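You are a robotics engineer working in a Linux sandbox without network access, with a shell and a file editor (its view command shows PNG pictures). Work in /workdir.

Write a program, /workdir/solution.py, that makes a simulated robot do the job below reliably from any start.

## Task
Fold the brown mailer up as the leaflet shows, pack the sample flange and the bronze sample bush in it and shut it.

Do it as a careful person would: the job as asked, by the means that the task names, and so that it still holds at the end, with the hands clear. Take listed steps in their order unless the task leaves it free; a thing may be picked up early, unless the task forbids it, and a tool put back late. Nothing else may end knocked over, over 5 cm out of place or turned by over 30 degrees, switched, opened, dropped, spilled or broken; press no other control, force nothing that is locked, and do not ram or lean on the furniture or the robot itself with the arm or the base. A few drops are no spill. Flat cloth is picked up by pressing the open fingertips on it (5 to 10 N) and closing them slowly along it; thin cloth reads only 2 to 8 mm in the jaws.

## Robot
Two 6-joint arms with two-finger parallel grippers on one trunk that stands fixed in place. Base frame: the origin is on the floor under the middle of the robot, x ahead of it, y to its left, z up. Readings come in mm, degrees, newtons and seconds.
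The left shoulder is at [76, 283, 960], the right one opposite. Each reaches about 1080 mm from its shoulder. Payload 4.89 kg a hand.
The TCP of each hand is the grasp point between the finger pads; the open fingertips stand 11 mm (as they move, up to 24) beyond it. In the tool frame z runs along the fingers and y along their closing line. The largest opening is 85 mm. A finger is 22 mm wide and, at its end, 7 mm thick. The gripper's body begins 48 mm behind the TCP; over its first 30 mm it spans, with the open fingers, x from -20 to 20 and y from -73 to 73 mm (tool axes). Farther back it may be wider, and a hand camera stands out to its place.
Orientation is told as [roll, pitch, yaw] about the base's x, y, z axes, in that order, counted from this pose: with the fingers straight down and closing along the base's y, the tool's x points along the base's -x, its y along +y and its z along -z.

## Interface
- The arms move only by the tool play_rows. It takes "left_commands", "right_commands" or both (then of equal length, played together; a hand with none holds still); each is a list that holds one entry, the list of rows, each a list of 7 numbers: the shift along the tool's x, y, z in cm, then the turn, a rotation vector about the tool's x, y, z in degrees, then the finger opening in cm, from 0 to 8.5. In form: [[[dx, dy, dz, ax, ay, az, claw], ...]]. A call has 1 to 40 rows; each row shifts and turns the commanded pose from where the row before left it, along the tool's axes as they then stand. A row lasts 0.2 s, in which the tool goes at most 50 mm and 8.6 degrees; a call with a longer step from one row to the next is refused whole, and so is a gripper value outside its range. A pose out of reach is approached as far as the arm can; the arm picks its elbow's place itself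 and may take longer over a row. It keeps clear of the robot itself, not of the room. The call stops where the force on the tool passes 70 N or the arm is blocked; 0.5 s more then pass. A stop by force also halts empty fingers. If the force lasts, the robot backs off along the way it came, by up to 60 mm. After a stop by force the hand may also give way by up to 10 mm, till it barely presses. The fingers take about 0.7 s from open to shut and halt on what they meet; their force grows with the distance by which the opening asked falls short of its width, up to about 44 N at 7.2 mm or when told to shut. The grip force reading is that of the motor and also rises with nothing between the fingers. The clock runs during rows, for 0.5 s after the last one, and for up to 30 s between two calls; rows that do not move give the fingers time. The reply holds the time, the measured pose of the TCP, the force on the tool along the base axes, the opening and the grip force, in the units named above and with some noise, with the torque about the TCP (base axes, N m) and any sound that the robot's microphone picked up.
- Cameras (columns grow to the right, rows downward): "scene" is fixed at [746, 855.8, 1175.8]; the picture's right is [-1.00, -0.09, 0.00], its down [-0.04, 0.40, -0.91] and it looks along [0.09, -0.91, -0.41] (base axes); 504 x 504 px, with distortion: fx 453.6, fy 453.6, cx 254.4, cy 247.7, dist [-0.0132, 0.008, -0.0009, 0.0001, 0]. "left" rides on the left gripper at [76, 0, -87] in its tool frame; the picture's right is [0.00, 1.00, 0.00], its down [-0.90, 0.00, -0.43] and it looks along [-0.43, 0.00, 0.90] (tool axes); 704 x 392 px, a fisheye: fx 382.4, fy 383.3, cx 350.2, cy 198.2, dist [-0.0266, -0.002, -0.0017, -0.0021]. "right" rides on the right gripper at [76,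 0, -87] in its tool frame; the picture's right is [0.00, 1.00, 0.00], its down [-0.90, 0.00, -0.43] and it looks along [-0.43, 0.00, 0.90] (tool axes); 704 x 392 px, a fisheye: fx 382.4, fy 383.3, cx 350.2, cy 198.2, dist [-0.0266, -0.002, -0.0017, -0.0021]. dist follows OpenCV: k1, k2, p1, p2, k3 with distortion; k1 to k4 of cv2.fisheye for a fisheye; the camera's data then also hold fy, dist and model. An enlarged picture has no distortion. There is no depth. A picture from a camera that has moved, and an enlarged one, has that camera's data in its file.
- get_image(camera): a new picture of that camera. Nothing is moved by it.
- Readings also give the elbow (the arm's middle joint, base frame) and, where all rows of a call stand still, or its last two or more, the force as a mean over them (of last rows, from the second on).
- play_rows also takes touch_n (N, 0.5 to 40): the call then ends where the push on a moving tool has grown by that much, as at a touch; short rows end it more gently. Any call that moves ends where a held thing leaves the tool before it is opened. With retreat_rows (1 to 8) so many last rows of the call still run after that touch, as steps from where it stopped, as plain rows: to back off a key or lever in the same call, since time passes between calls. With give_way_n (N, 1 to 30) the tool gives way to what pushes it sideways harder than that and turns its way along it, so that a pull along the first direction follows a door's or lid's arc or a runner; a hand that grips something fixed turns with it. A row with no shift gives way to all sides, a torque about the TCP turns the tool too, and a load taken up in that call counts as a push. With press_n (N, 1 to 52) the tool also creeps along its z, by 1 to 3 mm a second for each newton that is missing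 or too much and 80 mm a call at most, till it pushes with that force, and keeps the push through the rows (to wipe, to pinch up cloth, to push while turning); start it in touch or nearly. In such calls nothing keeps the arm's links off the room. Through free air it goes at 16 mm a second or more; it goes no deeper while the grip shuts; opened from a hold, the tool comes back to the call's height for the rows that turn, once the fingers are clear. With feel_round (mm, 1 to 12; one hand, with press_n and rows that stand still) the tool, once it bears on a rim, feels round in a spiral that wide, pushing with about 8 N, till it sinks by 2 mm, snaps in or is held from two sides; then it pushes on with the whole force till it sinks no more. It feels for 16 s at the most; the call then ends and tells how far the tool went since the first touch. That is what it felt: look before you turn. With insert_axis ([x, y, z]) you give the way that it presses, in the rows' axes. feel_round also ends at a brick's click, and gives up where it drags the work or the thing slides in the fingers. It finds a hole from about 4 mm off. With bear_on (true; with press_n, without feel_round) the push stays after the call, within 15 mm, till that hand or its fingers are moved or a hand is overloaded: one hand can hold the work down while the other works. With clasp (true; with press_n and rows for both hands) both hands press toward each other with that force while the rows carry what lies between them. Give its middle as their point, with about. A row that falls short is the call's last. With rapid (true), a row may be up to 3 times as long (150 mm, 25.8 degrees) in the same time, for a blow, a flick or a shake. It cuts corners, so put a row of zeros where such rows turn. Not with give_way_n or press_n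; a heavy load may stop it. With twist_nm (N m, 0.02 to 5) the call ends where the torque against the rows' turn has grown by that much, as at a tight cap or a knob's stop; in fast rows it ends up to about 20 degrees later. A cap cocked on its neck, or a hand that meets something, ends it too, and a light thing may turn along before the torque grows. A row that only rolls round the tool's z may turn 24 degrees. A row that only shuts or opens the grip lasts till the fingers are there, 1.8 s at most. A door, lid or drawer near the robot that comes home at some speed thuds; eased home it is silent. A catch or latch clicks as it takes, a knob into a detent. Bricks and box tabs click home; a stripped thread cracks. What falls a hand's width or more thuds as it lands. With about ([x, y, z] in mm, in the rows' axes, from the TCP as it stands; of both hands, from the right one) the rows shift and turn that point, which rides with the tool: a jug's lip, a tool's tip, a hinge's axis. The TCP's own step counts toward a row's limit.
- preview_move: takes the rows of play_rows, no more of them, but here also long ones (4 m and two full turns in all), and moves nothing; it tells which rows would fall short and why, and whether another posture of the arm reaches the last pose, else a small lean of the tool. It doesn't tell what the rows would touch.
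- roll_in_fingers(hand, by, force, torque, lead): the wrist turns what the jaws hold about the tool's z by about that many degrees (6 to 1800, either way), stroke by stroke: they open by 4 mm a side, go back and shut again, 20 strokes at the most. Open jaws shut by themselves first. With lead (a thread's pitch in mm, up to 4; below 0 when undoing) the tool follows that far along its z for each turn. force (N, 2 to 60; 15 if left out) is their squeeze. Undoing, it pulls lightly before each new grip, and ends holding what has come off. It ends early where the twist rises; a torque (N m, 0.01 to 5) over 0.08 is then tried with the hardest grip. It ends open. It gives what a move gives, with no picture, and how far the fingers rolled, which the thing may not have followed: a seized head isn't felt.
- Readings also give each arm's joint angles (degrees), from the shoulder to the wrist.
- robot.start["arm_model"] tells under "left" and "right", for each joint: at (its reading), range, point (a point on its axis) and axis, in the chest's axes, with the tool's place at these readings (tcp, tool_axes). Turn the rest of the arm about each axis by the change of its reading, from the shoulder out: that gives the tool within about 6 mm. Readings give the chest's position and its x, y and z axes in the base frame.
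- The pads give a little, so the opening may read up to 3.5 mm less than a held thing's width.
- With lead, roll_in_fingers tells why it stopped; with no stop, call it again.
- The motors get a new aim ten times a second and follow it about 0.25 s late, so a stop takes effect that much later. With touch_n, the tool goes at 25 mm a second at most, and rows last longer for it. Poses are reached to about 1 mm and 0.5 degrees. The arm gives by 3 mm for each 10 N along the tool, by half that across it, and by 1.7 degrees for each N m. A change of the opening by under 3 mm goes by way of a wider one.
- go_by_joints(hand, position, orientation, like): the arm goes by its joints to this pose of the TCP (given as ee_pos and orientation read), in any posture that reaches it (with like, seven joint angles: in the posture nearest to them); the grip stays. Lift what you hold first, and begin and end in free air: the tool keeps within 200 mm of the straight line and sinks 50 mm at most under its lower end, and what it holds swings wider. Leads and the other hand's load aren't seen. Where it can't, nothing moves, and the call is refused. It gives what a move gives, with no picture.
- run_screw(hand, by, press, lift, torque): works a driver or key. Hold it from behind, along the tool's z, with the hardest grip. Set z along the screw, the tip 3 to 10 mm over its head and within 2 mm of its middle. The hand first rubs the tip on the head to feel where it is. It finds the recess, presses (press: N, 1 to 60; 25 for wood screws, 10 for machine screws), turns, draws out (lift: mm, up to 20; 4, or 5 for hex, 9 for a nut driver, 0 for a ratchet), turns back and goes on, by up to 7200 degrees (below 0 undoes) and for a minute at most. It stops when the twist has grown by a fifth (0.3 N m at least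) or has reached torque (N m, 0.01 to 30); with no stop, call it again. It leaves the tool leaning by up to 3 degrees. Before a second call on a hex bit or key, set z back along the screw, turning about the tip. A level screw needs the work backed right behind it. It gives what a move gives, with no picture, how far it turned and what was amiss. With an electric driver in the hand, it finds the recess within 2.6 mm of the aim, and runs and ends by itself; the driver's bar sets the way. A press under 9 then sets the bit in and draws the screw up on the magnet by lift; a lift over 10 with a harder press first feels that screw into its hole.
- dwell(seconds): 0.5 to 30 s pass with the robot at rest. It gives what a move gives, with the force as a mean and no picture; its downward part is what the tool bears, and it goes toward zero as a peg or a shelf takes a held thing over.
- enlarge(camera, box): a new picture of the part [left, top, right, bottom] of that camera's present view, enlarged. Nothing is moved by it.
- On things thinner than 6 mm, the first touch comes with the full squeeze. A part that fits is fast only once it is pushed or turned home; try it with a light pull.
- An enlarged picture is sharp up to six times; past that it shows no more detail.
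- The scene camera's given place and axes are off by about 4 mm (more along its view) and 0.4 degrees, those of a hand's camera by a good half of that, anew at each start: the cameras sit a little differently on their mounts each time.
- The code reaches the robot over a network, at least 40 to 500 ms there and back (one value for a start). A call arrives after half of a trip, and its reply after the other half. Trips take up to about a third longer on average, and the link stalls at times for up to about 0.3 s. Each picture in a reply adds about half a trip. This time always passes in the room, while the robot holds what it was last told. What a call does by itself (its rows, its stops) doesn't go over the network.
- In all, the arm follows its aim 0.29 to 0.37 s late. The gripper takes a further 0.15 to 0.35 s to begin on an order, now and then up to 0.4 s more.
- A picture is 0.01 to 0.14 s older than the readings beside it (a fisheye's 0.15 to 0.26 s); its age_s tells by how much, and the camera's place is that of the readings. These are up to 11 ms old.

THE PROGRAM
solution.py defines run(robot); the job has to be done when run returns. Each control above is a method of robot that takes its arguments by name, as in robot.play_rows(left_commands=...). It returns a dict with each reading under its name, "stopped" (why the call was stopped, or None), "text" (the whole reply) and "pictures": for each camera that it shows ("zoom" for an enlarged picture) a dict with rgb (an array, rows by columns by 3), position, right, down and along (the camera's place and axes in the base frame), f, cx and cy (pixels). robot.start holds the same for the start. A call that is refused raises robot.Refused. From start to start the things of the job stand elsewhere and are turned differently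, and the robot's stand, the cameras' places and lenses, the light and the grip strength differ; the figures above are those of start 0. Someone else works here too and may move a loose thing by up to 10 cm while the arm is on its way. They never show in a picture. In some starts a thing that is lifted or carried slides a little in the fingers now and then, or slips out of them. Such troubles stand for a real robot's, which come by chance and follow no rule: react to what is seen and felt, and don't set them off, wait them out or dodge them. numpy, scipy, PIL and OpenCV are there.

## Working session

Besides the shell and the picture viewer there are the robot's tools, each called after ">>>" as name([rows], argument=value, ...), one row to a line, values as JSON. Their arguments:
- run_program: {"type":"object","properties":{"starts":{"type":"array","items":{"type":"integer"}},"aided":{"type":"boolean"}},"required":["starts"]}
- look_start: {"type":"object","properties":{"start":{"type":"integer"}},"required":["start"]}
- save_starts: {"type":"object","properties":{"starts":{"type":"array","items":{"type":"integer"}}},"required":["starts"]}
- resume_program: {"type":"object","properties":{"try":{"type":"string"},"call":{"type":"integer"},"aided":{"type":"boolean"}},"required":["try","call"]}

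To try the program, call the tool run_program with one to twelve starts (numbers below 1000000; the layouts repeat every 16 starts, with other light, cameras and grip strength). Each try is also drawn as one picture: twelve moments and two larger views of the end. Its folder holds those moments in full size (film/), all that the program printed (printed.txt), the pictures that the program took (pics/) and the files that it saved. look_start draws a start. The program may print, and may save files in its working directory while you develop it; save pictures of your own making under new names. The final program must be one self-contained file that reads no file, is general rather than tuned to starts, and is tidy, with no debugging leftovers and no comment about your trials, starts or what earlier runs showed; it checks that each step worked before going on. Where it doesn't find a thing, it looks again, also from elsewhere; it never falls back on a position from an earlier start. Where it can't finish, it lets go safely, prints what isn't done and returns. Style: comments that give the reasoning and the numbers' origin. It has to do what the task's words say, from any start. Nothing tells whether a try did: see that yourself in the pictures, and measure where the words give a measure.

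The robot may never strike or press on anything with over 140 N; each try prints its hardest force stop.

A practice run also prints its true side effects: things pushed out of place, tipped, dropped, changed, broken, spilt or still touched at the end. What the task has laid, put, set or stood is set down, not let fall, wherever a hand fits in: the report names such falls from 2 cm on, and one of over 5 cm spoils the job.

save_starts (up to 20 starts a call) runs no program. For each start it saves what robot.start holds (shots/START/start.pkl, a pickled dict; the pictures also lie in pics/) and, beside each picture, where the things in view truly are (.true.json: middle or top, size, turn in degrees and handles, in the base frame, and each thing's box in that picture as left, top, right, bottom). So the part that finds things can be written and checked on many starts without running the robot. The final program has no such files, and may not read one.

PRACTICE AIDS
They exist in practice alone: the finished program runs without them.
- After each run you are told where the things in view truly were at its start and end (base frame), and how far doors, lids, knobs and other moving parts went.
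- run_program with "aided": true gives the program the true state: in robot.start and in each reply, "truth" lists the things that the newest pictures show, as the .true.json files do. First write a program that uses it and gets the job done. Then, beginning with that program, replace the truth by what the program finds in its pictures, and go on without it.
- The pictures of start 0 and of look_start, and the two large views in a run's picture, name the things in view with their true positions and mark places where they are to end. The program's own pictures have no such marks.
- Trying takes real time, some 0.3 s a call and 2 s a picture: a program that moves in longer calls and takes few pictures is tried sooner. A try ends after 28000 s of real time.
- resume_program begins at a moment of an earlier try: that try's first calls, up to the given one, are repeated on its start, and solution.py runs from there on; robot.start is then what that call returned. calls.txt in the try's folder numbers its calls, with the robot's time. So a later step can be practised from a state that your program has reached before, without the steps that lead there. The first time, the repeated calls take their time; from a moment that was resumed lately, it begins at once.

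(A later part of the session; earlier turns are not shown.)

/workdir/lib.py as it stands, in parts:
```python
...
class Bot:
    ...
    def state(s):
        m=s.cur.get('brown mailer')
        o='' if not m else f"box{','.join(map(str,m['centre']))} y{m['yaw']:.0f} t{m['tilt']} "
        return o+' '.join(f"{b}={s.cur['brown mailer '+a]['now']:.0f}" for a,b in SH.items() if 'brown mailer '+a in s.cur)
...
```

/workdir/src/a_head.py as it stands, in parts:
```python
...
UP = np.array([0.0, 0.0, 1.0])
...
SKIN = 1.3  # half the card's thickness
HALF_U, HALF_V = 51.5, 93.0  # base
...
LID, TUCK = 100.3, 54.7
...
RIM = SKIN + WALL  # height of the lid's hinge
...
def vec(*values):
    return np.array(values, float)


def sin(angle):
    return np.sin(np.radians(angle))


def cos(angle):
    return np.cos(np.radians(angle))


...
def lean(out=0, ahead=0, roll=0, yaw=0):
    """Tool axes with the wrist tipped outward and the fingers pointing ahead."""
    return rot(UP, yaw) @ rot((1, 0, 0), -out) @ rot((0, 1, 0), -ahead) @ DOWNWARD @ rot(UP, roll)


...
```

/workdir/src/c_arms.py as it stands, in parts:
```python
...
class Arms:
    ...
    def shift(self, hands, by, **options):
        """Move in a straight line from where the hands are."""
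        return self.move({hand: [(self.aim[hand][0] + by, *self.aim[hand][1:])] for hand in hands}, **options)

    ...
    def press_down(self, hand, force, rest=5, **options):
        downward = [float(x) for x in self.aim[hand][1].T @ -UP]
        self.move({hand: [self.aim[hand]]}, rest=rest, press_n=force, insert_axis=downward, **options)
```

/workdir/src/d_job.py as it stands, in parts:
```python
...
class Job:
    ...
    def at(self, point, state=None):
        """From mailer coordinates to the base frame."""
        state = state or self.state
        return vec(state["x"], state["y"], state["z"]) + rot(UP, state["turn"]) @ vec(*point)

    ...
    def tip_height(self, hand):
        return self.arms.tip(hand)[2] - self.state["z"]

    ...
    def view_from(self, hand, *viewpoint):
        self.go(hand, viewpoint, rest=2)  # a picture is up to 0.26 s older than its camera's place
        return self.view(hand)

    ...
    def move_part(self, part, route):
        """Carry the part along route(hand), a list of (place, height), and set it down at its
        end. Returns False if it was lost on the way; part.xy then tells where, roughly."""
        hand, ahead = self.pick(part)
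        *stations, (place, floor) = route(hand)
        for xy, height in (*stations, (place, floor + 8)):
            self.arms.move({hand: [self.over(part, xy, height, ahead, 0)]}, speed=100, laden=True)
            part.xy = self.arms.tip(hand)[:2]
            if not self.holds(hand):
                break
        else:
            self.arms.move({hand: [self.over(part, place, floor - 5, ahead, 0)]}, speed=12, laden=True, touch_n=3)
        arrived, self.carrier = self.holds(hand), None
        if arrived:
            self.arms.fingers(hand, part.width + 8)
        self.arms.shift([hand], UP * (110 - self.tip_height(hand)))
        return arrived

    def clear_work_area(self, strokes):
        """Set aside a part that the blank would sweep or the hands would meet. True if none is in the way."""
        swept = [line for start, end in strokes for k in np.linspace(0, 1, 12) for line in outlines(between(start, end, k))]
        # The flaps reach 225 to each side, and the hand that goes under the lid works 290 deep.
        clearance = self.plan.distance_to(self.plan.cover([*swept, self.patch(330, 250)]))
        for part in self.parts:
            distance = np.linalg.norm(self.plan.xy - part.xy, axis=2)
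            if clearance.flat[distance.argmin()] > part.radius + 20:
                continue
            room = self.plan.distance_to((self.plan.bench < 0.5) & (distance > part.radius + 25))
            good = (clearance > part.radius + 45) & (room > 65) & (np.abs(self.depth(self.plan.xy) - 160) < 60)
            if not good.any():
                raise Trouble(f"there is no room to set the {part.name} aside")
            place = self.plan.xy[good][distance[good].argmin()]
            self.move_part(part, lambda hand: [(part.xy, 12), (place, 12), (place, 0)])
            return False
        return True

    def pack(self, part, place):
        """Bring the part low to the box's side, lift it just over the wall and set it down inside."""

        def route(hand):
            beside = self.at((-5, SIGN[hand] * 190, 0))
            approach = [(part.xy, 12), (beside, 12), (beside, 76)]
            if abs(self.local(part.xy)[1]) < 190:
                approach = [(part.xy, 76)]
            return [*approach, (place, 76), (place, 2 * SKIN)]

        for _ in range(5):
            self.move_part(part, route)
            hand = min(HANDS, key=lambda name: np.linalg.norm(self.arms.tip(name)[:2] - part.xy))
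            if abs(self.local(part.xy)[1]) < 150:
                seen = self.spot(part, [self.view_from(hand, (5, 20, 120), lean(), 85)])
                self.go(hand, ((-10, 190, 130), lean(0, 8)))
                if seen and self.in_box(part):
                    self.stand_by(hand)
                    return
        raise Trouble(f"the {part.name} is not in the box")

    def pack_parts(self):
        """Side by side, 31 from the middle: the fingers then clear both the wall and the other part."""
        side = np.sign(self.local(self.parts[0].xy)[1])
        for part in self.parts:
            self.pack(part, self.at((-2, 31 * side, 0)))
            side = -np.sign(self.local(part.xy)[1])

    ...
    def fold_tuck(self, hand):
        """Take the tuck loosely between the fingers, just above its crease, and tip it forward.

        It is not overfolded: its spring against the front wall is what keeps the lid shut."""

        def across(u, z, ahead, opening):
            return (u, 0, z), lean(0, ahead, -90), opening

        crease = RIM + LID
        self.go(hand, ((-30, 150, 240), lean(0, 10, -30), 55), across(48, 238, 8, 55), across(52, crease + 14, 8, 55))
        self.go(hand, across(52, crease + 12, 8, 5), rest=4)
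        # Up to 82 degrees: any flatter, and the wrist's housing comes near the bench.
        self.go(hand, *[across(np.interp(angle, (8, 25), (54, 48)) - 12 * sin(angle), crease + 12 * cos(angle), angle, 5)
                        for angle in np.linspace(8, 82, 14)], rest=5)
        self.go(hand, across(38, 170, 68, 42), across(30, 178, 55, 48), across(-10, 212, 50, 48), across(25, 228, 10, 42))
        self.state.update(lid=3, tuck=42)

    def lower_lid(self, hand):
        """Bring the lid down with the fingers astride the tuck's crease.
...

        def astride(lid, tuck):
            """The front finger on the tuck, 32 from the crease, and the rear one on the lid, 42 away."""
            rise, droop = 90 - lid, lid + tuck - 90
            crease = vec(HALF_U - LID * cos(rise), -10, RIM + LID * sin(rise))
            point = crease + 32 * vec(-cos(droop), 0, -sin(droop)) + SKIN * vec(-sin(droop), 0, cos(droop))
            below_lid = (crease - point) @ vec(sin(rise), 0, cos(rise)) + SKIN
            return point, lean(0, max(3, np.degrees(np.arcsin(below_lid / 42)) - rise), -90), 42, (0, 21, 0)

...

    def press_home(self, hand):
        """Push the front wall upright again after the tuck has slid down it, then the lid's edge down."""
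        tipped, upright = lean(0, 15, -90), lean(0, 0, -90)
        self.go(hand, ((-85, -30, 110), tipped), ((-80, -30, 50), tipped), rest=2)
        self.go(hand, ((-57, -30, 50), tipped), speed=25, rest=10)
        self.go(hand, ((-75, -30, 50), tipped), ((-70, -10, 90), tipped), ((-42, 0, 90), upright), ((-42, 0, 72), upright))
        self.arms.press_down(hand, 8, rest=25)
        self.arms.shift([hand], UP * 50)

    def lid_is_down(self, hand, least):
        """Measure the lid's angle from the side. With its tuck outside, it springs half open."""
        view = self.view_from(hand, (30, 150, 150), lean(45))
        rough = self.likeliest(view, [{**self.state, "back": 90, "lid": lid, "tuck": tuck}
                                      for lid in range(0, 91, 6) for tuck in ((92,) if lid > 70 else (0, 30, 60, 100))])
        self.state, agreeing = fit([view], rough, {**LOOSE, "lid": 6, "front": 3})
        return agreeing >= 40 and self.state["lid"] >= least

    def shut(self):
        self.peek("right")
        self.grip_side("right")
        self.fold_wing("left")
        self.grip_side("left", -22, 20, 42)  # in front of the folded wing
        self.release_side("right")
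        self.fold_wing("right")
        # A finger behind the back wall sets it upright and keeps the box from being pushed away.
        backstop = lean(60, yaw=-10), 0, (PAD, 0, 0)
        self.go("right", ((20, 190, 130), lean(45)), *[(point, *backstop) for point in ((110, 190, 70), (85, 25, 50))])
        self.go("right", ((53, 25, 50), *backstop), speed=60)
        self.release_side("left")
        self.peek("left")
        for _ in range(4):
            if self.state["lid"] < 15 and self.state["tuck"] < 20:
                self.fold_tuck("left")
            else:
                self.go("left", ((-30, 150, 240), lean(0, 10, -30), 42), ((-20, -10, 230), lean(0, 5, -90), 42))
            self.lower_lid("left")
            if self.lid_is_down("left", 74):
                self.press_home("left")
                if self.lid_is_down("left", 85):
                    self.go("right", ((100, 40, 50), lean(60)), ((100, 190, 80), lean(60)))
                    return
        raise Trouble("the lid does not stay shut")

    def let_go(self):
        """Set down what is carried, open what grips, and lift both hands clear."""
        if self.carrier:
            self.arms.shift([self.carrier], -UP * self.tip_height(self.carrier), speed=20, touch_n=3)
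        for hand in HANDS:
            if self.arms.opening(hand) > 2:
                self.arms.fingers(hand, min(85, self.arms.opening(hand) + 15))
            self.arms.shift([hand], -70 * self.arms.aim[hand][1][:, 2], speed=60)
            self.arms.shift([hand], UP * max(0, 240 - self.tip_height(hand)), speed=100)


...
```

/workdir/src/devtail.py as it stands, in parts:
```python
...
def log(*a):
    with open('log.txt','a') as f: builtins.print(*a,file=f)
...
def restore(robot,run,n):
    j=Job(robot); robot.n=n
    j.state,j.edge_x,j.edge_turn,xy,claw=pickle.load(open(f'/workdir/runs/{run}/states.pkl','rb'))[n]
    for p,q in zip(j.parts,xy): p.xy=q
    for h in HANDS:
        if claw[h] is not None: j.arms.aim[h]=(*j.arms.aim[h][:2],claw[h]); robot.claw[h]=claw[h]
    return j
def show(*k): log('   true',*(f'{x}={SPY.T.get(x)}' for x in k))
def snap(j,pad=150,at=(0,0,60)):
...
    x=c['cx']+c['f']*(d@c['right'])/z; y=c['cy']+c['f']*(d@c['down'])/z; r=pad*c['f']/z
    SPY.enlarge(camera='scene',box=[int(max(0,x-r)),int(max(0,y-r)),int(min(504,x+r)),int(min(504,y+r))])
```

```bash
cd /workdir; cat src/devtail.py; cat B L Z x.py; cat off.py; grep -n "def " steps.py; ls runs
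```

```text
# ======== DEV ========
import pickle, traceback, inspect, builtins
SH={'front wall':'front','back wall':'back','lid':'lid','tuck flap':'tuck'}
for h in HANDS: SH.update({f'{h} front ear':f'{h} front ear',f'{h} back ear':f'{h} back ear',f'{h} outer wall':f'{h} side',f'{h} wall top':f'{h} ridge',f'{h} inner wall':f'{h} inner',f'{h} lid wing':f'{h} wing'})
AB=lambda n: {'front':'F','back':'B','lid':'lid','tuck':'tk'}.get(n) or ''.join(w[0] for w in n.split())
def log(*a):
    with open('log.txt','a') as f: builtins.print(*a,file=f)
fm=lambda a,d=0: ','.join(f'{x:.{d}f}' for x in a).replace('-0,','0,')
class Spy:
    def __init__(s,r): s.r=r; s.n=0; s.T={}; s.was={}; s.now={}; s.note(r.start); s.job=None; s.recs=[]; s.states={}; s.claw={}
    def note(s,rep):
        s.now={}
        for t in rep.get('truth') or []:
            n=t['name']
            if n=='brown mailer': s.now.update(x=t['centre'][0],y=t['centre'][1],turn=wrap(t['yaw']+90),tilt=t['tilt'])
            elif n[13:] in SH: s.now[SH[n[13:]]]=t['now']
            elif 'sample' in n: s.now[n.split()[-1]]=tuple(t['centre'])+(t['tilt'],)
        s.T.update(s.now)
    def changes(s):
        o=[]
        for k,v in s.now.items():
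            if isinstance(v,tuple):
                if k not in s.was or max(abs(np.subtract(v,s.was[k])))>2: o.append(f'{k}={fm(v)}'); s.was[k]=v
            elif abs(v-s.was.get(k,0))>=1.9: o.append(f"{k if k in ('x','y','turn','tilt') else AB(k)}={v:.0f}"); s.was[k]=v
        return ' '.join(o)
    def __getattr__(s,name):
        f=getattr(s.r,name)
        if name not in ('play_rows','get_image','dwell','enlarge'): return f
        def call(**kw):
            if s.job: s.states[s.n]=(dict(s.job.state),s.job.edge_x,s.job.edge_turn,[p.xy for p in s.job.parts],{h:s.claw.get(h) for h in HANDS}); pickle.dump(s.states,open('states.pkl','wb'))
            for h in HANDS:
                if h+'_commands' in kw: s.claw[h]=kw[h+'_commands'][0][-1][6]*10
            rep=f(**kw); s.n+=1; s.note(rep)
            fr=[x for x in inspect.stack(0)[1:] if x.function not in ('move','go','shift','view','fingers','press_down','<listcomp>','peek','overviews','view_from','<genexpr>')][0]
            tag=f'{s.n} {fr.function}:{fr.lineno}'
            if name=='get_image':
                s.recs.append(dict(n=s.n,tag=fr.function,hand=kw['camera'],truth=dict(s.T),state=dict(s.job.state),edge=(s.job.edge_x,s.job.edge_turn)))
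                pickle.dump(s.recs,open('recs.pkl','wb'))
                c=s.changes()
                if c: log(tag,'pic',c)
            elif name!='enlarge':
                extra=[l[:150] for l in rep['text'].split('\n') if not l.startswith(('t:','left_','right_','chest','truth','stopped','hardest','stops so')) and 'joints allow' not in l]
                o=[]
                for h in HANDS:
                    if h+'_commands' in kw:
                        e=vec(*rep[h+'_ee_pos'])-s.job.arms.aim[h][0]; F=vec(*rep[h+'_contact_force']); op=rep[h+'_opening']
                        t=(f' e{fm(e)}' if max(abs(e))>3.5 else '')+(f' F{fm(F,1)}' if np.linalg.norm(F)>1.5 else '')+(f' o{op:.1f}' if abs(op-s.job.arms.aim[h][2])>2 else '')
                        if t: o.append(h[0].upper()+t)
                c=s.changes()
                if o or c or extra or rep['stopped']: log(tag,f"t{rep['t']:.0f}",*o,c,(rep['stopped'] or '')[11:62],*extra)
            return rep
        return call
_fit=fit
def fit(views,state,spread):
    st,n=_fit(views,state,spread); T=SPY.T
    log(f'  {SPY.n} fit n={n}',fm([st['x'],st['y'],st['turn']],1),*(f'{AB(k)}={st[k]:.0f}' for k in spread if k in PANELS),
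        *(['ERR',fm([wrap(st[k]-T[k]) for k in spread if k in T],1)] if 'x' in T else []))
    if MOUNT['left'][0] in spread: log('  mount',*(fm([st[k] for k in MOUNT[h]],1) for h in HANDS))
    if TRUST and 'x' in T: st.update({k:T[k] for k in spread if k in T and abs(wrap(T[k]-st[k]))>(2 if k in LOOSE else 4)})
    return st,n
_ca=View.crease_angle
def ca(self,state,name,angles):
    a,c=_ca(self,state,name,angles); log(f'  meas {AB(name)}={a:.0f} c{c:.3f}',SPY.T.get(name,'')); return a,c
View.crease_angle=ca
_fd=Plan.find_disc
def fd(self,metal,r):
    s,xy=_fd(self,metal,r); t=SPY.T.get('flange' if metal=='steel' else 'bush')
    if not any(x.function=='survey' for x in inspect.stack(0)): log(f'  disc {metal} {s:.2f} {fm(xy)}',fm(xy-t[:2],1) if t else '')
    return s,xy
Plan.find_disc=fd
_th=Job.tip_height
def th(self,h):
    z=_th(self,h)
    if inspect.stack(0)[1].function in ('lock_side','calibrate'): log(f'  tip {z:.1f}')
    return z
Job.tip_height=th
_init=Job.__init__
def _i(self,robot): robot.job=self; _init(self,robot)
Job.__init__=_i
_run=run
TRUST=False
def run(robot):
    global SPY
    SPY=Spy(robot)
    try: dev(SPY)
    except Exception: log(traceback.format_exc())
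def dev(robot): _run(robot)
def restore(robot,run,n):
    j=Job(robot); robot.n=n
    j.state,j.edge_x,j.edge_turn,xy,claw=pickle.load(open(f'/workdir/runs/{run}/states.pkl','rb'))[n]
    for p,q in zip(j.parts,xy): p.xy=q
    for h in HANDS:
        if claw[h] is not None: j.arms.aim[h]=(*j.arms.aim[h][:2],claw[h]); robot.claw[h]=claw[h]
    return j
def show(*k): log('   true',*(f'{x}={SPY.T.get(x)}' for x in k))
def snap(j,pad=150,at=(0,0,60)):
    if 'cam_' not in SPY.__dict__: SPY.cam_=SPY.get_image(camera='scene')['pictures']['scene']
    c=SPY.cam_; d=j.at(at)-c['position']; z=d@c['along']
    x=c['cx']+c['f']*(d@c['right'])/z; y=c['cy']+c['f']*(d@c['down'])/z; r=pad*c['f']/z
    SPY.enlarge(camera='scene',box=[int(max(0,x-r)),int(max(0,y-r)),int(min(504,x+r)),int(min(504,y+r))])
#!/bin/bash
# ./B final | ./B [extra.py]
cd /workdir
if [ "$1" = final ]; then cat src/[a-d]_*.py > solution.py; else cat src/[a-d]_*.py src/devtail.py $1 > solution.py; fi
python3 -c "import ast;ast.parse(open('solution.py').read())" && wc -l solution.py
#!/bin/bash
d=$(ls -d /workdir/runs/* | tail -${1:-1} | head -1); echo $d; cat $d/log.txt | sed 's/  */ /g'; tail -5 $d/printed.txt
#!/bin/bash
d=$(ls -d /workdir/runs/* | tail -${3:-1} | head -1); python3 /workdir/mont.py /workdir/v/z.png ${1:-4} ${2:-0.75} $d/pics/*zoom.png; ls $d/pics/*zoom.png | wc -l
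def dev(robot):
    j=Job(robot); r=[r for r in pickle.load(open('/workdir/runs/024_start0/recs.pkl','rb')) if r['n']==93][0]
    j.state=r['state']; j.state.update(x=634.7,y=.8,turn=.6); j.edge_x,j.edge_turn=r['edge']
    K=('x','y','left side','left ridge','left inner','front','back','left front ear','left back ear')
    j.arms.aim['left']=(*j.arms.aim['left'][:2],0)
    j.view('left'); show(*K)
    j.arms.fingers('left',7); show(*K)
    for f in (10,20,30):
        j.arms.press_down('left',f,rest=8); log(f,j.arms.tip('left')-j.at('left',(0,0,0)),j.arms.reply['left_grasp_force']); show(*K)
    j.view('left')
    j.arms.fingers('left',40); show(*K);j.view('left')
    j.go('left', ((-8, 90, 80), lean(0,4), 40), ((-5, 89, 80), lean(0,4), 0), rest=3)
    for f in (20,35):
        j.go('left',((-5,89,69),lean(0,4),0))
        j.arms.press_down('left',f,rest=15); log(f,j.arms.tip('left')-j.at('left',(0,0,0))); show(*K)
        j.arms.shift(['left'],UP*20)
import pickle,json,sys,time,glob
exec(''.join(open(f).read() for f in sorted(glob.glob('/workdir/src/[a-d]_*.py'))))
from PIL import Image
from dev import load
def recs(run):
    d=glob.glob(f'/workdir/runs/{run}*')[0]; R=[r for r in pickle.load(open(d+'/recs.pkl','rb')) if r['hand']!='scene']
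    P=[p for p in sorted(glob.glob(d+'/pics/*t.png'),key=lambda p:int(p.split('/')[-1].split('_')[0]))][-len(R):]
    for r,p in zip(R,P): assert r['hand'] in p.split('/')[-1],(r['n'],p); r['file']=p
    return R
def vw(r): return View(r['hand'],load(r['file']))
def draw(v,st,sc=1):
    im=cv2.resize(v.camera['rgb'],None,fx=sc,fy=sc,interpolation=cv2.INTER_CUBIC)
    for l in outlines(st): cv2.polylines(im,[np.round(((v.project(l,st)+.5)*sc-.5)*16).astype(np.int32)],True,(0,255,0),1,cv2.LINE_AA,4)
    return im
4:def tiplen(c): return 24+np.sqrt(57**2-(c/2-5.5)**2)-56.73
5:def lean(out=0,fwd=0,roll=0,yaw=0): return rot('z',yaw)@rot('x',-out)@rot('y',-fwd)@R0@rot('z',roll)
7:    def locate(s):
15:    def W(s,h,p,R,c=0,off=(0,0,0)):
19:    def dirn(s,h,d): return s.B@(M@V(*d) if h=='right' else V(*d))
20:    def where(s,h,off=(0,0,0)):
24:    def mv(s,h,P,**kw): return s.go({h:[s.W(h,*p) for p in P]},**kw)
25:    def up(s,h,dz): s.go({h:[(s.cmd[h][0]+V(0,0,dz),s.cmd[h][1])]})
26:    def press(s,h,n):
28:    def lift(s,h,dz):
30:    def snap(s,pad=150):
36:    def drag(s,O,th):
47:    def backp(s,t,v=56,gap=0):
50:    def backq(s,t,r,out,fwd,v=40):
52:    def back(s,a='left',b='right'):
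63:    def hold(s,h):
66:    def slide(s,h,dx):
71:    def frontp(s,t,v=15,gap=0):
76:    def front(s,h,top=160):
80:    def ear(s,h,e,top=165):
97:    def sidep(s,g,b,r,gap=0):
100:    def feel_edge(s,h,y,x):
107:    def side(s,h):
124:    def seat(s,h):
128:    def grip(s,h,u=-8,fwd=4,z=35):
131:    def ungrip(s,h):
133:    def shift(s,h,O,th):
136:    def wing(s,h,top=165):
146:    def pack(s,h,name,v,w):
148:        def at(p,z,c): return (p+V(0,0,z)-R[:,2]*tiplen(w),R,c)
154:    def backing(s,h):
157:    def tuck(s,h,top=82):
164:    def shut(s,h):
166:        def at(a,th,r,fwd=0):
002_start6
003_start11
004_start11
005_start11
006_start11
007_start11
008_start11
009_start11
010_start11
011_start11
012_start11
013_start11
014_start11
015_start11
016_start11
017_start11
018_start11
019_start11
020_start11
021_start11
022_start11
023_start11
024_start0
025_start0
026_start0
027_start9
```

```bash
cd /workdir; sed -n 150,200p steps.py; tail -45 runs/027_start9/log.txt | cut -c1-200 | head -22; echo; ls runs/023_start11; cat runs/023_start11/log.txt 2>/dev/null | cut -c1-220 | tail -40; tail -40 runs/023_start11/printed.txt | cut -c1-220
```

```text
        q=s.O+s.dirn(h,(-10,v,0))
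        s.go({h:[at(c,90,0),at(V(q[0]-15,c[1],740),90,0),at(q-V(15,0,0),90,0),at(q,85,0),at(q,18,0)]},tag='carry')
        s.go({h:[at(q,5,0)]},v=15,touch_n=3,tag='set'); p,R=s.cmd[h]
        s.go({h:[(p,R,w+7)]},hold=4); s.snap(); s.go({h:[at(q,90,w+7),at(q+s.dirn(h,(-25,0,0)),100,w+7),at(q+s.dirn(h,(-25,190,0)),100,w+7)]},tag='out'); s.locate()
    def backing(s,h):
        R=lean(60,0,0,-10); o=(11,0,0)
        s.mv(h,[((110,190,70),R,0,o),((85,25,50),R,0,o),((53,25,50),R,0,o)],v=120,tag='backing')
    def tuck(s,h,top=82):
        v=0; L=lambda f: lean(0,f,-90)
        s.mv(h,[((-30,150,240),lean(0,10,-30),40),((48,v,238),L(8),40),((52,v,177),L(8),40)])
        s.mv(h,[((52,v,175),L(8),5)],hold=4,tag='pinch')
        P=[((np.interp(t,[8,25],[54,48])-12*sin(t),v,163+12*cos(t)),L(t),5) for t in np.linspace(8,top,14)]
        s.mv(h,P,tag='tuck',hold=5); s.snap(200)
        s.mv(h,[((38,v,170),L(68),40),((30,v,178),L(55),48),((-10,v,212),L(50),48),((25,v,228),L(10),48)],tag='tuck free')
    def shut(s,h):
        v=-10; c=52; o=(0,c/2,0); L=lambda f: lean(0,f,-90)
        def at(a,th,r,fwd=0):
            C=V(51.5-100.3*cos(a),v,62.8+100.3*sin(a)); p=th-a
            return (C+r*V(-cos(p),0,-sin(p))+1.3*V(-sin(p),0,cos(p)),L(fwd),c,o)
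        s.mv(h,[((28,v,215),L(5),c,o),at(87,42,34,5),at(78,50,33,5),at(70,68,32,5),at(62,82,32,5)],v=60,tag='shut'); s.snap(200)
        s.mv(h,[at(52,93,32,8),at(46,110,32,14),at(40,125,32,18)],v=60,tag='shut',sync=False); s.snap()
        s.mv(h,[at(31,125,32,18),at(23,122,30,18)],v=40,tag='shut',sync=False); s.snap()
        s.mv(h,[((8,v,82),L(8),52,(0,-26,0)),((6,v,76),L(0),66,(0,-33,0)),((4,v,62),L(-5),72,(0,-36,0))],v=20,hold=20,tag='shut',sync=False); s.snap()
        s.mv(h,[((-4,v,100),L(0),70,(0,-35,0))],v=50,hold=5,tag='off')
  meas rw=91 c0.072 91.2
214 shut:1095 t540 R F1.9,0.0,-0.8 B=88 lid=1 
215 release_side:975 t543 x=746 lr=90 
  218 fit n=263 745.6,26.1,-1.1 B=89 lid=1 ERR -0.4,1.1,-0.1,0.3,-0.1
221 fold_tuck:1036 t558 L F-1.4,-0.3,1.9 tk=75 lid=5 
222 fold_tuck:1038 t562 lid=2 tk=38 
223 lower_lid:1059 t566 L e0,2,14 F-6.5,4.4,26.9 o46.0 x=748 y=27 turn=-6 tilt=2 bush=745,59,753,2 tk=45 lid=23 
224 lower_lid:1061 t568 L e-1,-1,9 F-7.0,0.4,18.7 o53.3 y=25 tk=83 
225 lower_lid:1062 t570 L e-2,0,11 F-11.2,3.3,22.4 o53.5 flange=741,-5,754,2 lid=33 
226 lower_lid:1063 t572 L e-3,1,9 F-11.4,4.9,16.1 o53.5 lid=43 
227 lower_lid:1065 t576 L F-3.8,0.1,2.6 x=750 y=27 tilt=0 flange=744,-5,751,0 tk=-72 lid=97 
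228 lower_lid:1066 t579 turn=-8 tk=-33 lid=55 
229 lid_is_down:1079 t583 L F0.5,0.7,-1.3 lid=47 
  230 fit n=76 750.9,29.0,-7.8 lid=32 F=82 ERR 1.9,1.0,1.2,-15.2,-6.4
232 lower_lid:1059 t591 tk=-35 
233 lower_lid:1061 t593 L F-10.4,2.7,8.1 tilt=2 tk=-62 lid=65 
234 lower_lid:1062 t595 L F-11.2,0.9,6.0 tilt=0 tk=-65 lid=78 B=84 
235 lower_lid:1063 t596 L F-8.9,2.1,3.3 lid=88 
236 lower_lid:1065 t601 L F-1.6,1.9,4.1 x=748 flange=741,-4,751,0 tk=-76 lid=93 B=87 
237 lower_lid:1066 t603 L e-1,-1,-70 F-2.0,-0.6,1.7 o76.0 tk=-64 lid=86 row 3 (left hand): the held thing left the tool; th
238 lower_lid:1066 t604 tk=-37 lid=55 
239 lid_is_down:1079 t609 x=752 y=36 turn=-17 flange=741,5,751,0 bush=753,68,751,0 lid=45 

calls.txt
film
film.png
log.txt
pics
printed.txt
solution.py
1 LOOK  box720.0,1.0,741.0 y-90 t0 F=89 lbe=89 rbe=89 lo=90 lt=90 li=90 ro=90 rt=92 ri=87 lid=-1 lw=94 rw=95
2 backing t=330 lF-0,-0,-0 | r e-0,1,1 F1.0,0.9,-0.6 o0.0 g20 box715.0,1.0,741.0 y-92 t0 F=89 B=85 lbe=89 rbe=89 lt=90 ro=90 rt=92 ri=87 lid=1 lw=94 rw=95 tk=1  
3  t=334 l e1,1,1 F-0.4,-0.1,-1.1 o40.8 g0 | rF0,0,0 li=90  
4 pinch t=336 l e-0,-0,-0 F-1.3,0.1,0.6 o2.8 g21 | rF1,0,1 box716.0,0.0,742.0 y-90 B=86 lid=3 rw=94 tk=8  
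5 tuck t=341 l e1,-1,1 F-1.3,-1.2,0.8 o2.8 g21 | rF2,-1,-1 box718.0,-1.0,742.0 t1 B=87 lt=90 lid=4 tk=80  
6 LOOK  box718.0,-1.0,742.0 y-90 t1 F=89 B=87 lbe=89 rbe=89 lt=90 ro=90 rt=92 ri=87 lid=4 lw=94 rw=94 tk=80
8 tuck free t=344 l e-1,0,-1 F0.3,0.3,-0.3 o48.4 g0 | rF1,0,0 box716.0,-1.0,741.0 t0 li=90 lid=1 tk=42  
9 LOOK  box716.0,-1.0,741.0 y-90 t0 F=89 B=87 lbe=89 rbe=89 li=90 ro=90 rt=92 ri=87 lid=1 lw=94 rw=94 tk=42
10 shut t=348 l e-0,-0,2 F-0.8,1.6,3.5 o52.7 g1 | rF-0,-0,0 box717.0,-2.0,741.0 B=91 lbe=90 rbe=90 lt=89 lid=22 tk=84  
12 shut t=350 l e-1,-2,1 F-2.6,0.6,3.8 o53.0 g1 | rF2,0,0 box721.0,-3.0,741.0 y-89 li=90 lid=45 tk=118  
14 shut t=352 l e-1,-1,4 F-1.7,-2.7,6.3 o53.0 g4 | rF2,0,-2 lid=52 tk=115  
16 shut t=359 l e1,-1,3 F-1.3,-1.0,4.1 o72.8 g1 | rF1,-0,0 box720.0,-3.0,741.0 F=84 ri=88 lid=87 tk=92  
18 off t=363 l e-0,0,1 F-0.9,-0.6,0.5 o70.4 g0 | rF-0,-0,-0 rfe=89  
19  t=367 lF0,0,1 | r e0,0,-1 F-0.2,-1.0,0.2 o0.0 g20 li=90  
20  t=370 l e-0,0,0 F0.6,-0.7,-0.8 o0.0 g21 | rF0,-0,0 lbe=90 rbe=90 lo=90  
22 LOOK  box720.0,-3.0,741.0 y-89 t0 lfe=89 rfe=89 lbe=90 rbe=90 lo=90 lt=89 li=90 ro=90 rt=92 ri=88 lw=94 rw=94
```

```bash
cd /workdir; python3 - <<'E'
s=open('src/d_job.py').read()
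a=s.index("        def astride(lid, tuck):"); b=s.index("    def press_home")
s=s[:a]+'''        def astride(lid, tuck, opening=42):
            """The front finger on the tuck, 32 from the crease; opened to 42, the rear one is on the lid."""
            rise, droop = 90 - lid, lid + tuck - 90
            crease = vec(HALF_U - LID * cos(rise), -10, RIM + LID * sin(rise))
            point = crease + 32 * vec(-cos(droop), 0, -sin(droop)) + SKIN * vec(-sin(droop), 0, cos(droop))
            below_lid = (crease - point) @ vec(sin(rise), 0, cos(rise)) + SKIN
            ahead = max(3, np.degrees(np.arcsin(below_lid / 42)) - rise)
            return point, lean(0, ahead, -90), opening, (0, opening / 2, 0)

        def on_lid(z, ahead, opening):
            return (4, -10, z), lean(0, ahead, -90), opening, (0, -opening / 2, 0)

        # Wide open at first, so that the rear finger comes down behind the crease and not on it.
        lid, tuck = self.state["lid"], self.state["tuck"]
        self.go(hand, astride(lid, tuck - 17, 62), rest=2)
        self.go(hand, *[astride(max(lid, a), max(tuck, b), 62) for a, b in ((0, 0), (8, 56), (16, 70), (28, 85))], speed=60)
        self.go(hand, astride(35, 95), speed=20, rest=2)
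        self.go(hand, *[astride(*angles) for angles in ((40, 110), (45, 121))], speed=40)
        self.go(hand, *[astride(*angles) for angles in ((51, 121), (57, 121))], speed=40)
        self.go(hand, *[astride(*angles) for angles in ((62, 121), (67, 119))], speed=40)
        # The tip is 13 deep now. The front finger makes way, and the rear one goes on pushing.
        self.go(hand, on_lid(82, 8, 52), on_lid(76, 0, 66), on_lid(62, -5, 72), speed=20, rest=10)
        self.arms.shift([hand], UP * 80, speed=60)

'''+s[b:]
s=s.replace("across(25, 228, 10, 42))","across(40, 228, 10, 62))")
s=s.replace('''        view = self.view_from(hand, (30, 150, 150), lean(45))
''','''        self.arms.shift([hand], UP * (230 - self.tip_height(hand)))  # over the lid, however it stands
        self.go(hand, ((10, 170, 225), lean(20)))
        view = self.view_from(hand, (30, 150, 150), lean(45))
''')
open('src/d_job.py','w').write(s)
E
cat > x.py <<'E'
def dev(robot):
    j=restore(robot,'027_start9',218)
    K=('x','y','turn','tilt','front','back','lid','tuck','left wing','right wing')
    go=j.go
    def g(*a,**k):
        r=go(*a,**k)
        if inspect.stack(0)[1].function in('lower_lid',): snap(j,130,(0,0,100))
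        return r
    j.go=g
    j.fold_tuck('left'); j.lower_lid('left'); show(*K)
    log(j.lid_is_down('left',74))
    j.press_home('left'); show(*K)
    log(j.lid_is_down('left',85)); show(*K); snap(j,130)
E
./B x.py
```

```text
1256 solution.py
```

>>> resume_program(try="027_start9", call=218, aided=true)

```text
start 9: the program ran to its end; ended at 620 s after 34 calls; force stops 0; side effects: none; picture: runs/028_start9/film.png
truly, at the start (base frame, mm): brown mailer middle [768.0, 57.0, 741.0], turned -107.0 degrees; sample flange middle [727.0, -208.0, 748.0], turned -35.0 degrees; brown mailer inside top [771.0, 56.0, 743.0], turned -107.0 degrees; bronze sample bush middle [890.0, 346.0, 748.0], turned 170.0 degrees; brown mailer right inner wall middle [710.0, -125.0, 741.0], turned to -0.0 degrees (shut 90.0, open 0.0); brown mailer right wall top middle [720.0, -93.0, 741.0], turned to -0.0 degrees (shut 90.0, open 0.0); brown mailer right front ear middle [657.0, -26.0, 741.0], turned to -0.0 degrees (shut 90.0, open 0.0); brown mailer right outer wall middle [731.0, -61.0, 741.0], turned to -0.0 degrees (shut 90.0, open 0.0); brown mailer right back ear middle [811.0, -74.0, 741.0], turned to 0.0 degrees (shut 90.0, open 0.0); brown mailer left front ear middle [725.0, 189.0, 741.0], turned to -0.0 degrees (shut 90.0, open 0.0); brown mailer front wall middle [690.0, 82.0, 741.0], turned to 0.0 degrees (shut 90.0, open 0.0); brown mailer right lid wing middle [891.0, -91.0, 741.0], turned to 0.0 degrees (shut 90.0, open 0.0)
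truly, at the end (base frame, mm): brown mailer middle [749.0, 25.0, 741.0], turned -92.0 degrees; brown mailer back wall middle [799.0, 23.0, 772.0], turned to 91.2 degrees (shut 90.0, open 0.0); brown mailer lid middle [749.0, 25.0, 800.0], turned to 91.5 degrees (shut 90.0, open 0.0); brown mailer right lid wing middle [747.0, -57.0, 778.0], turned to 91.0 degrees (shut 90.0, open 0.0); brown mailer right wall top middle [745.0, -65.0, 802.0], turned to 91.6 degrees (shut 90.0, open 0.0); brown mailer right inner wall middle [745.0, -62.0, 773.0], turned to 87.7 degrees (shut 90.0, open 0.0); brown mailer right outer wall middle [745.0, -69.0, 772.0], turned to 89.5 degrees (shut 90.0, open 0.0); brown mailer tuck flap middle [700.0, 27.0, 771.0], turned to 88.1 degrees (shut 90.0, open 0.0); brown mailer front wall middle [697.0, 27.0, 772.0], turned to 89.1 degrees (shut 90.0, open 0.0); brown mailer left wall top middle [752.0, 115.0, 803.0], turned to 89.5 degrees (shut 90.0, open 0.0); brown mailer left lid wing middle [753.0, 105.0, 778.0], turned to 95.2 degrees (shut 90.0, open 0.0); brown mailer left inner wall middle [752.0, 111.0, 773.0], turned to 89.9 degrees (shut 90.0, open 0.0); brown mailer left outer wall middle [752.0, 118.0, 772.0], turned to 89.5 degrees (shut 90.0, open 0.0); leaflet middle [1212.0, 125.0, 873.0], turned -99.0 degrees
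truly, parts that move: brown mailer right inner wall turns from 90 (shut) to 0 (open) degrees: -0 at the start, -0 to 110.7 on the way, 87.7 at the end; brown mailer right wall top turns from 90 (shut) to 0 (open) degrees: -0 at the start, -0.2 to 99.1 on the way, 91.6 at the end; brown mailer right front ear turns from 90 (shut) to 0 (open) degrees: -0 at the start, -36.6 to 159.4 on the way, 89.4 at the end; brown mailer right outer wall turns from 90 (shut) to 0 (open) degrees: -0 at the start, -0.1 to 90.5 on the way, 89.5 at the end; brown mailer right back ear turns from 90 (shut) to 0 (open) degrees: 0 at the start, -26.9 to 161.7 on the way, 89.5 at the end; brown mailer left front ear turns from 90 (shut) to 0 (open) degrees: -0 at the start, -36.6 to 158.8 on the way, 89.4 at the end; brown mailer front wall turns from 90 (shut) to 0 (open) degrees: 0 at the start, -3.9 to 149.2 on the way, 89.1 at the end; brown mailer right lid wing turns from 90 (shut) to 0 (open) degrees: 0 at the start, 0 to 158.2 on the way, 91 at the end
```

```bash
cd /workdir; ./L | cut -c1-200; ./Z 4 0.7
```

```text
/workdir/runs/028_start9
219 g:1249 t551 x=746 y=25 flange=741,-5,751,0 bush=740,57,751,0 B=88 rbe=89 rw=91 rr=92 ri=87 rs=90 rfe=89 lw=95 F=89 lbe=89 
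220 g:1249 t553 L F-1.1,0.0,2.1 tk=4 lid=2 
221 g:1249 t558 L F-1.1,-0.6,2.9 tk=75 lid=5 lr=90 
222 g:1249 t562 turn=-2 tk=38 lid=2 
223 g:1249 t564 tk=44 
226 g:1249 t567 L F-1.2,-0.7,4.1 tk=78 B=91 lid=27 
228 g:1249 t570 L F-1.3,-0.2,4.0 x=749 bush=743,57,751,0 tk=86 lid=35 
230 g:1249 t572 L F-3.1,0.6,3.1 tk=111 lid=43 
232 g:1249 t574 L F-2.4,-0.6,3.0 lid=55 
234 g:1249 t576 L F-1.7,-0.1,1.8 lid=65 
236 g:1249 t582 L F-0.5,-0.6,2.2 lid=90 tk=89 F=84 
 true x=748.0 y=25.0 turn=-2.0 tilt=0 front=84.0 back=91.3 lid=90.2 tuck=89.1 left wing=95.2 right wing=91.1
 242 fit n=181 748.5,26.0,-1.7 lid=85 F=84 ERR 0.5,1.0,0.3,-5.0,0.3
True
243 g:1249 t598 L F-1.5,-0.2,0.6 lfe=90 
244 g:1249 t601 L F-10.1,-0.3,3.4 x=751 flange=745,-6,751,0 F=89 
245 g:1249 t604 x=749 
246 press_home:1077 t610 L e0,0,-13 F-1.8,1.0,7.8 
247 press_home:1078 t611 L e0,0,-4 
 true x=749.0 y=25.0 turn=-2.0 tilt=0 front=89.1 back=91.2 lid=91.5 tuck=88.1 left wing=95.2 right wing=91.0
 251 fit n=186 749.0,25.8,-2.6 lid=89 F=89 ERR -0.0,0.8,-0.6,-2.1,0.1
True
 true x=749.0 y=25.0 turn=-2.0 tilt=0 front=89.1 back=91.2 lid=91.5 tuck=88.1 left wing=95.2 right wing=91.0
8
```

View /workdir/v/z.png

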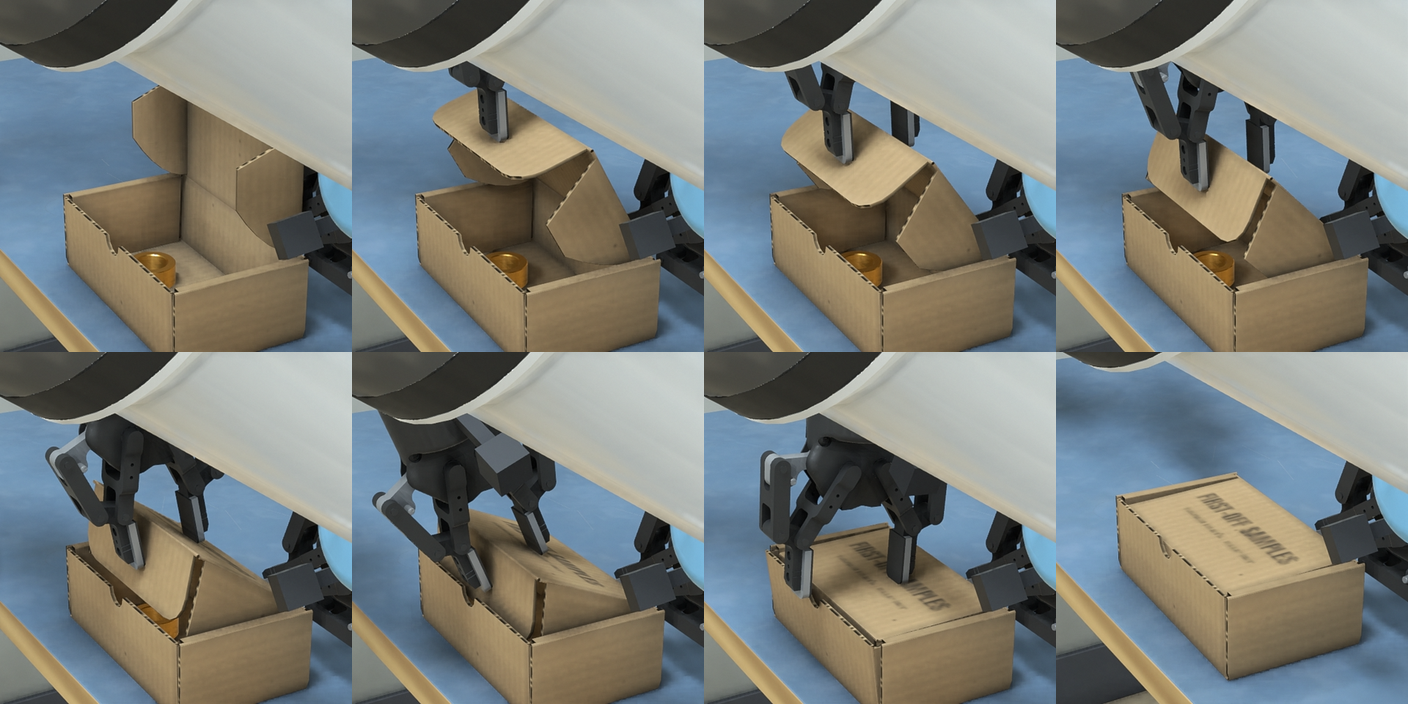

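```bash
cd /workdir; python3 - <<'E'
s=open('src/d_job.py').read()
def rep(a,b):
    global s
    assert s.count(a)==1,a
    s=s.replace(a,b)
rep("crease = vec(HALF_U - LID * cos(rise), -10, RIM + LID * sin(rise))","crease = vec(HALF_U + 3 - LID * cos(rise), -10, RIM + LID * sin(rise))  # the backstop gives by 3")
a=s.index("        # Wide open at first"); b=s.index("        # The tip is 13 deep")
s=s[:a]+'''        # Wide open at first, so that the rear finger comes down behind the crease and not on it.
        lid, tuck = self.state["lid"], self.state["tuck"]
        stages = ((8, 56, 62), (16, 70, 62), (28, 85, 62), (35, 95, 42))
        self.go(hand, astride(lid, tuck - 20, 62), rest=2)
        self.go(hand, astride(lid, tuck, 62), *[astride(np.clip(lid, least, 45), max(tuck, fold), opening)
                                                for least, fold, opening in stages], speed=45, rest=4)
        self.go(hand, *[astride(*angles) for angles in
                        ((42, 110), (45, 121), (51, 121), (57, 121), (62, 121), (67, 119))], speed=30)
'''+s[b:]
rep('''        self.go(hand, ((-75, -30, 50), tipped), ((-70, -10, 90), tipped), ((-42, 0, 90), upright), ((-42, 0, 72), upright))
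        self.arms.press_down(hand, 8, rest=25)
        self.arms.shift([hand], UP * 50)
''','''        self.go(hand, ((-75, -30, 50), tipped), ((-70, -10, 95), tipped), ((-38, 0, 95), upright))
        self.go(hand, ((-38, 0, RIM - 1), upright), speed=25, rest=25)
        self.arms.shift([hand], UP * 30, speed=40)
''')
rep("def lid_is_down(self, hand, least):","def lid_is_down(self, hand):")
rep('self.state["lid"] >= least','self.state["lid"] >= 78')
rep('self.lid_is_down("left", 74)','self.lid_is_down("left")')
rep('self.lid_is_down("left", 85)','self.lid_is_down("left")')
rep("(5, 20, 120), lean(), 85)","(-10, 20, 120), lean(), 85)")
rep("self.go(hand, ((-10, 190, 130), lean(0, 8)))","self.go(hand, ((-15, 190, 130), lean(0, 8)))")
rep("part.width + 8)","part.width + 6)")
rep('''        """Side by side, 31 from the middle: the fingers then clear both the wall and the other part."""''','''        """Side by side, where the fingers clear both the side wall and the other part by about 4."""''')
rep('''        for part in self.parts:
            self.pack(part, self.at((-2, 31 * side, 0)))''','''        for part, aside in zip(self.parts, (33, 27)):
            self.pack(part, self.at((-2, aside * side, 0)))''')
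rep("((-30, 150, 240), lean(0, 10, -30), 42), ((-20, -10, 230), lean(0, 5, -90), 42))","((-30, 150, 240), lean(0, 10, -30), 62), ((-20, -10, 230), lean(0, 5, -90), 62))")
rep("max(0, 240 - self.tip_height(hand))","max(0, 200 - self.tip_height(hand))")
open('src/d_job.py','w').write(s)
E
./B
```

```text
1243 solution.py
```

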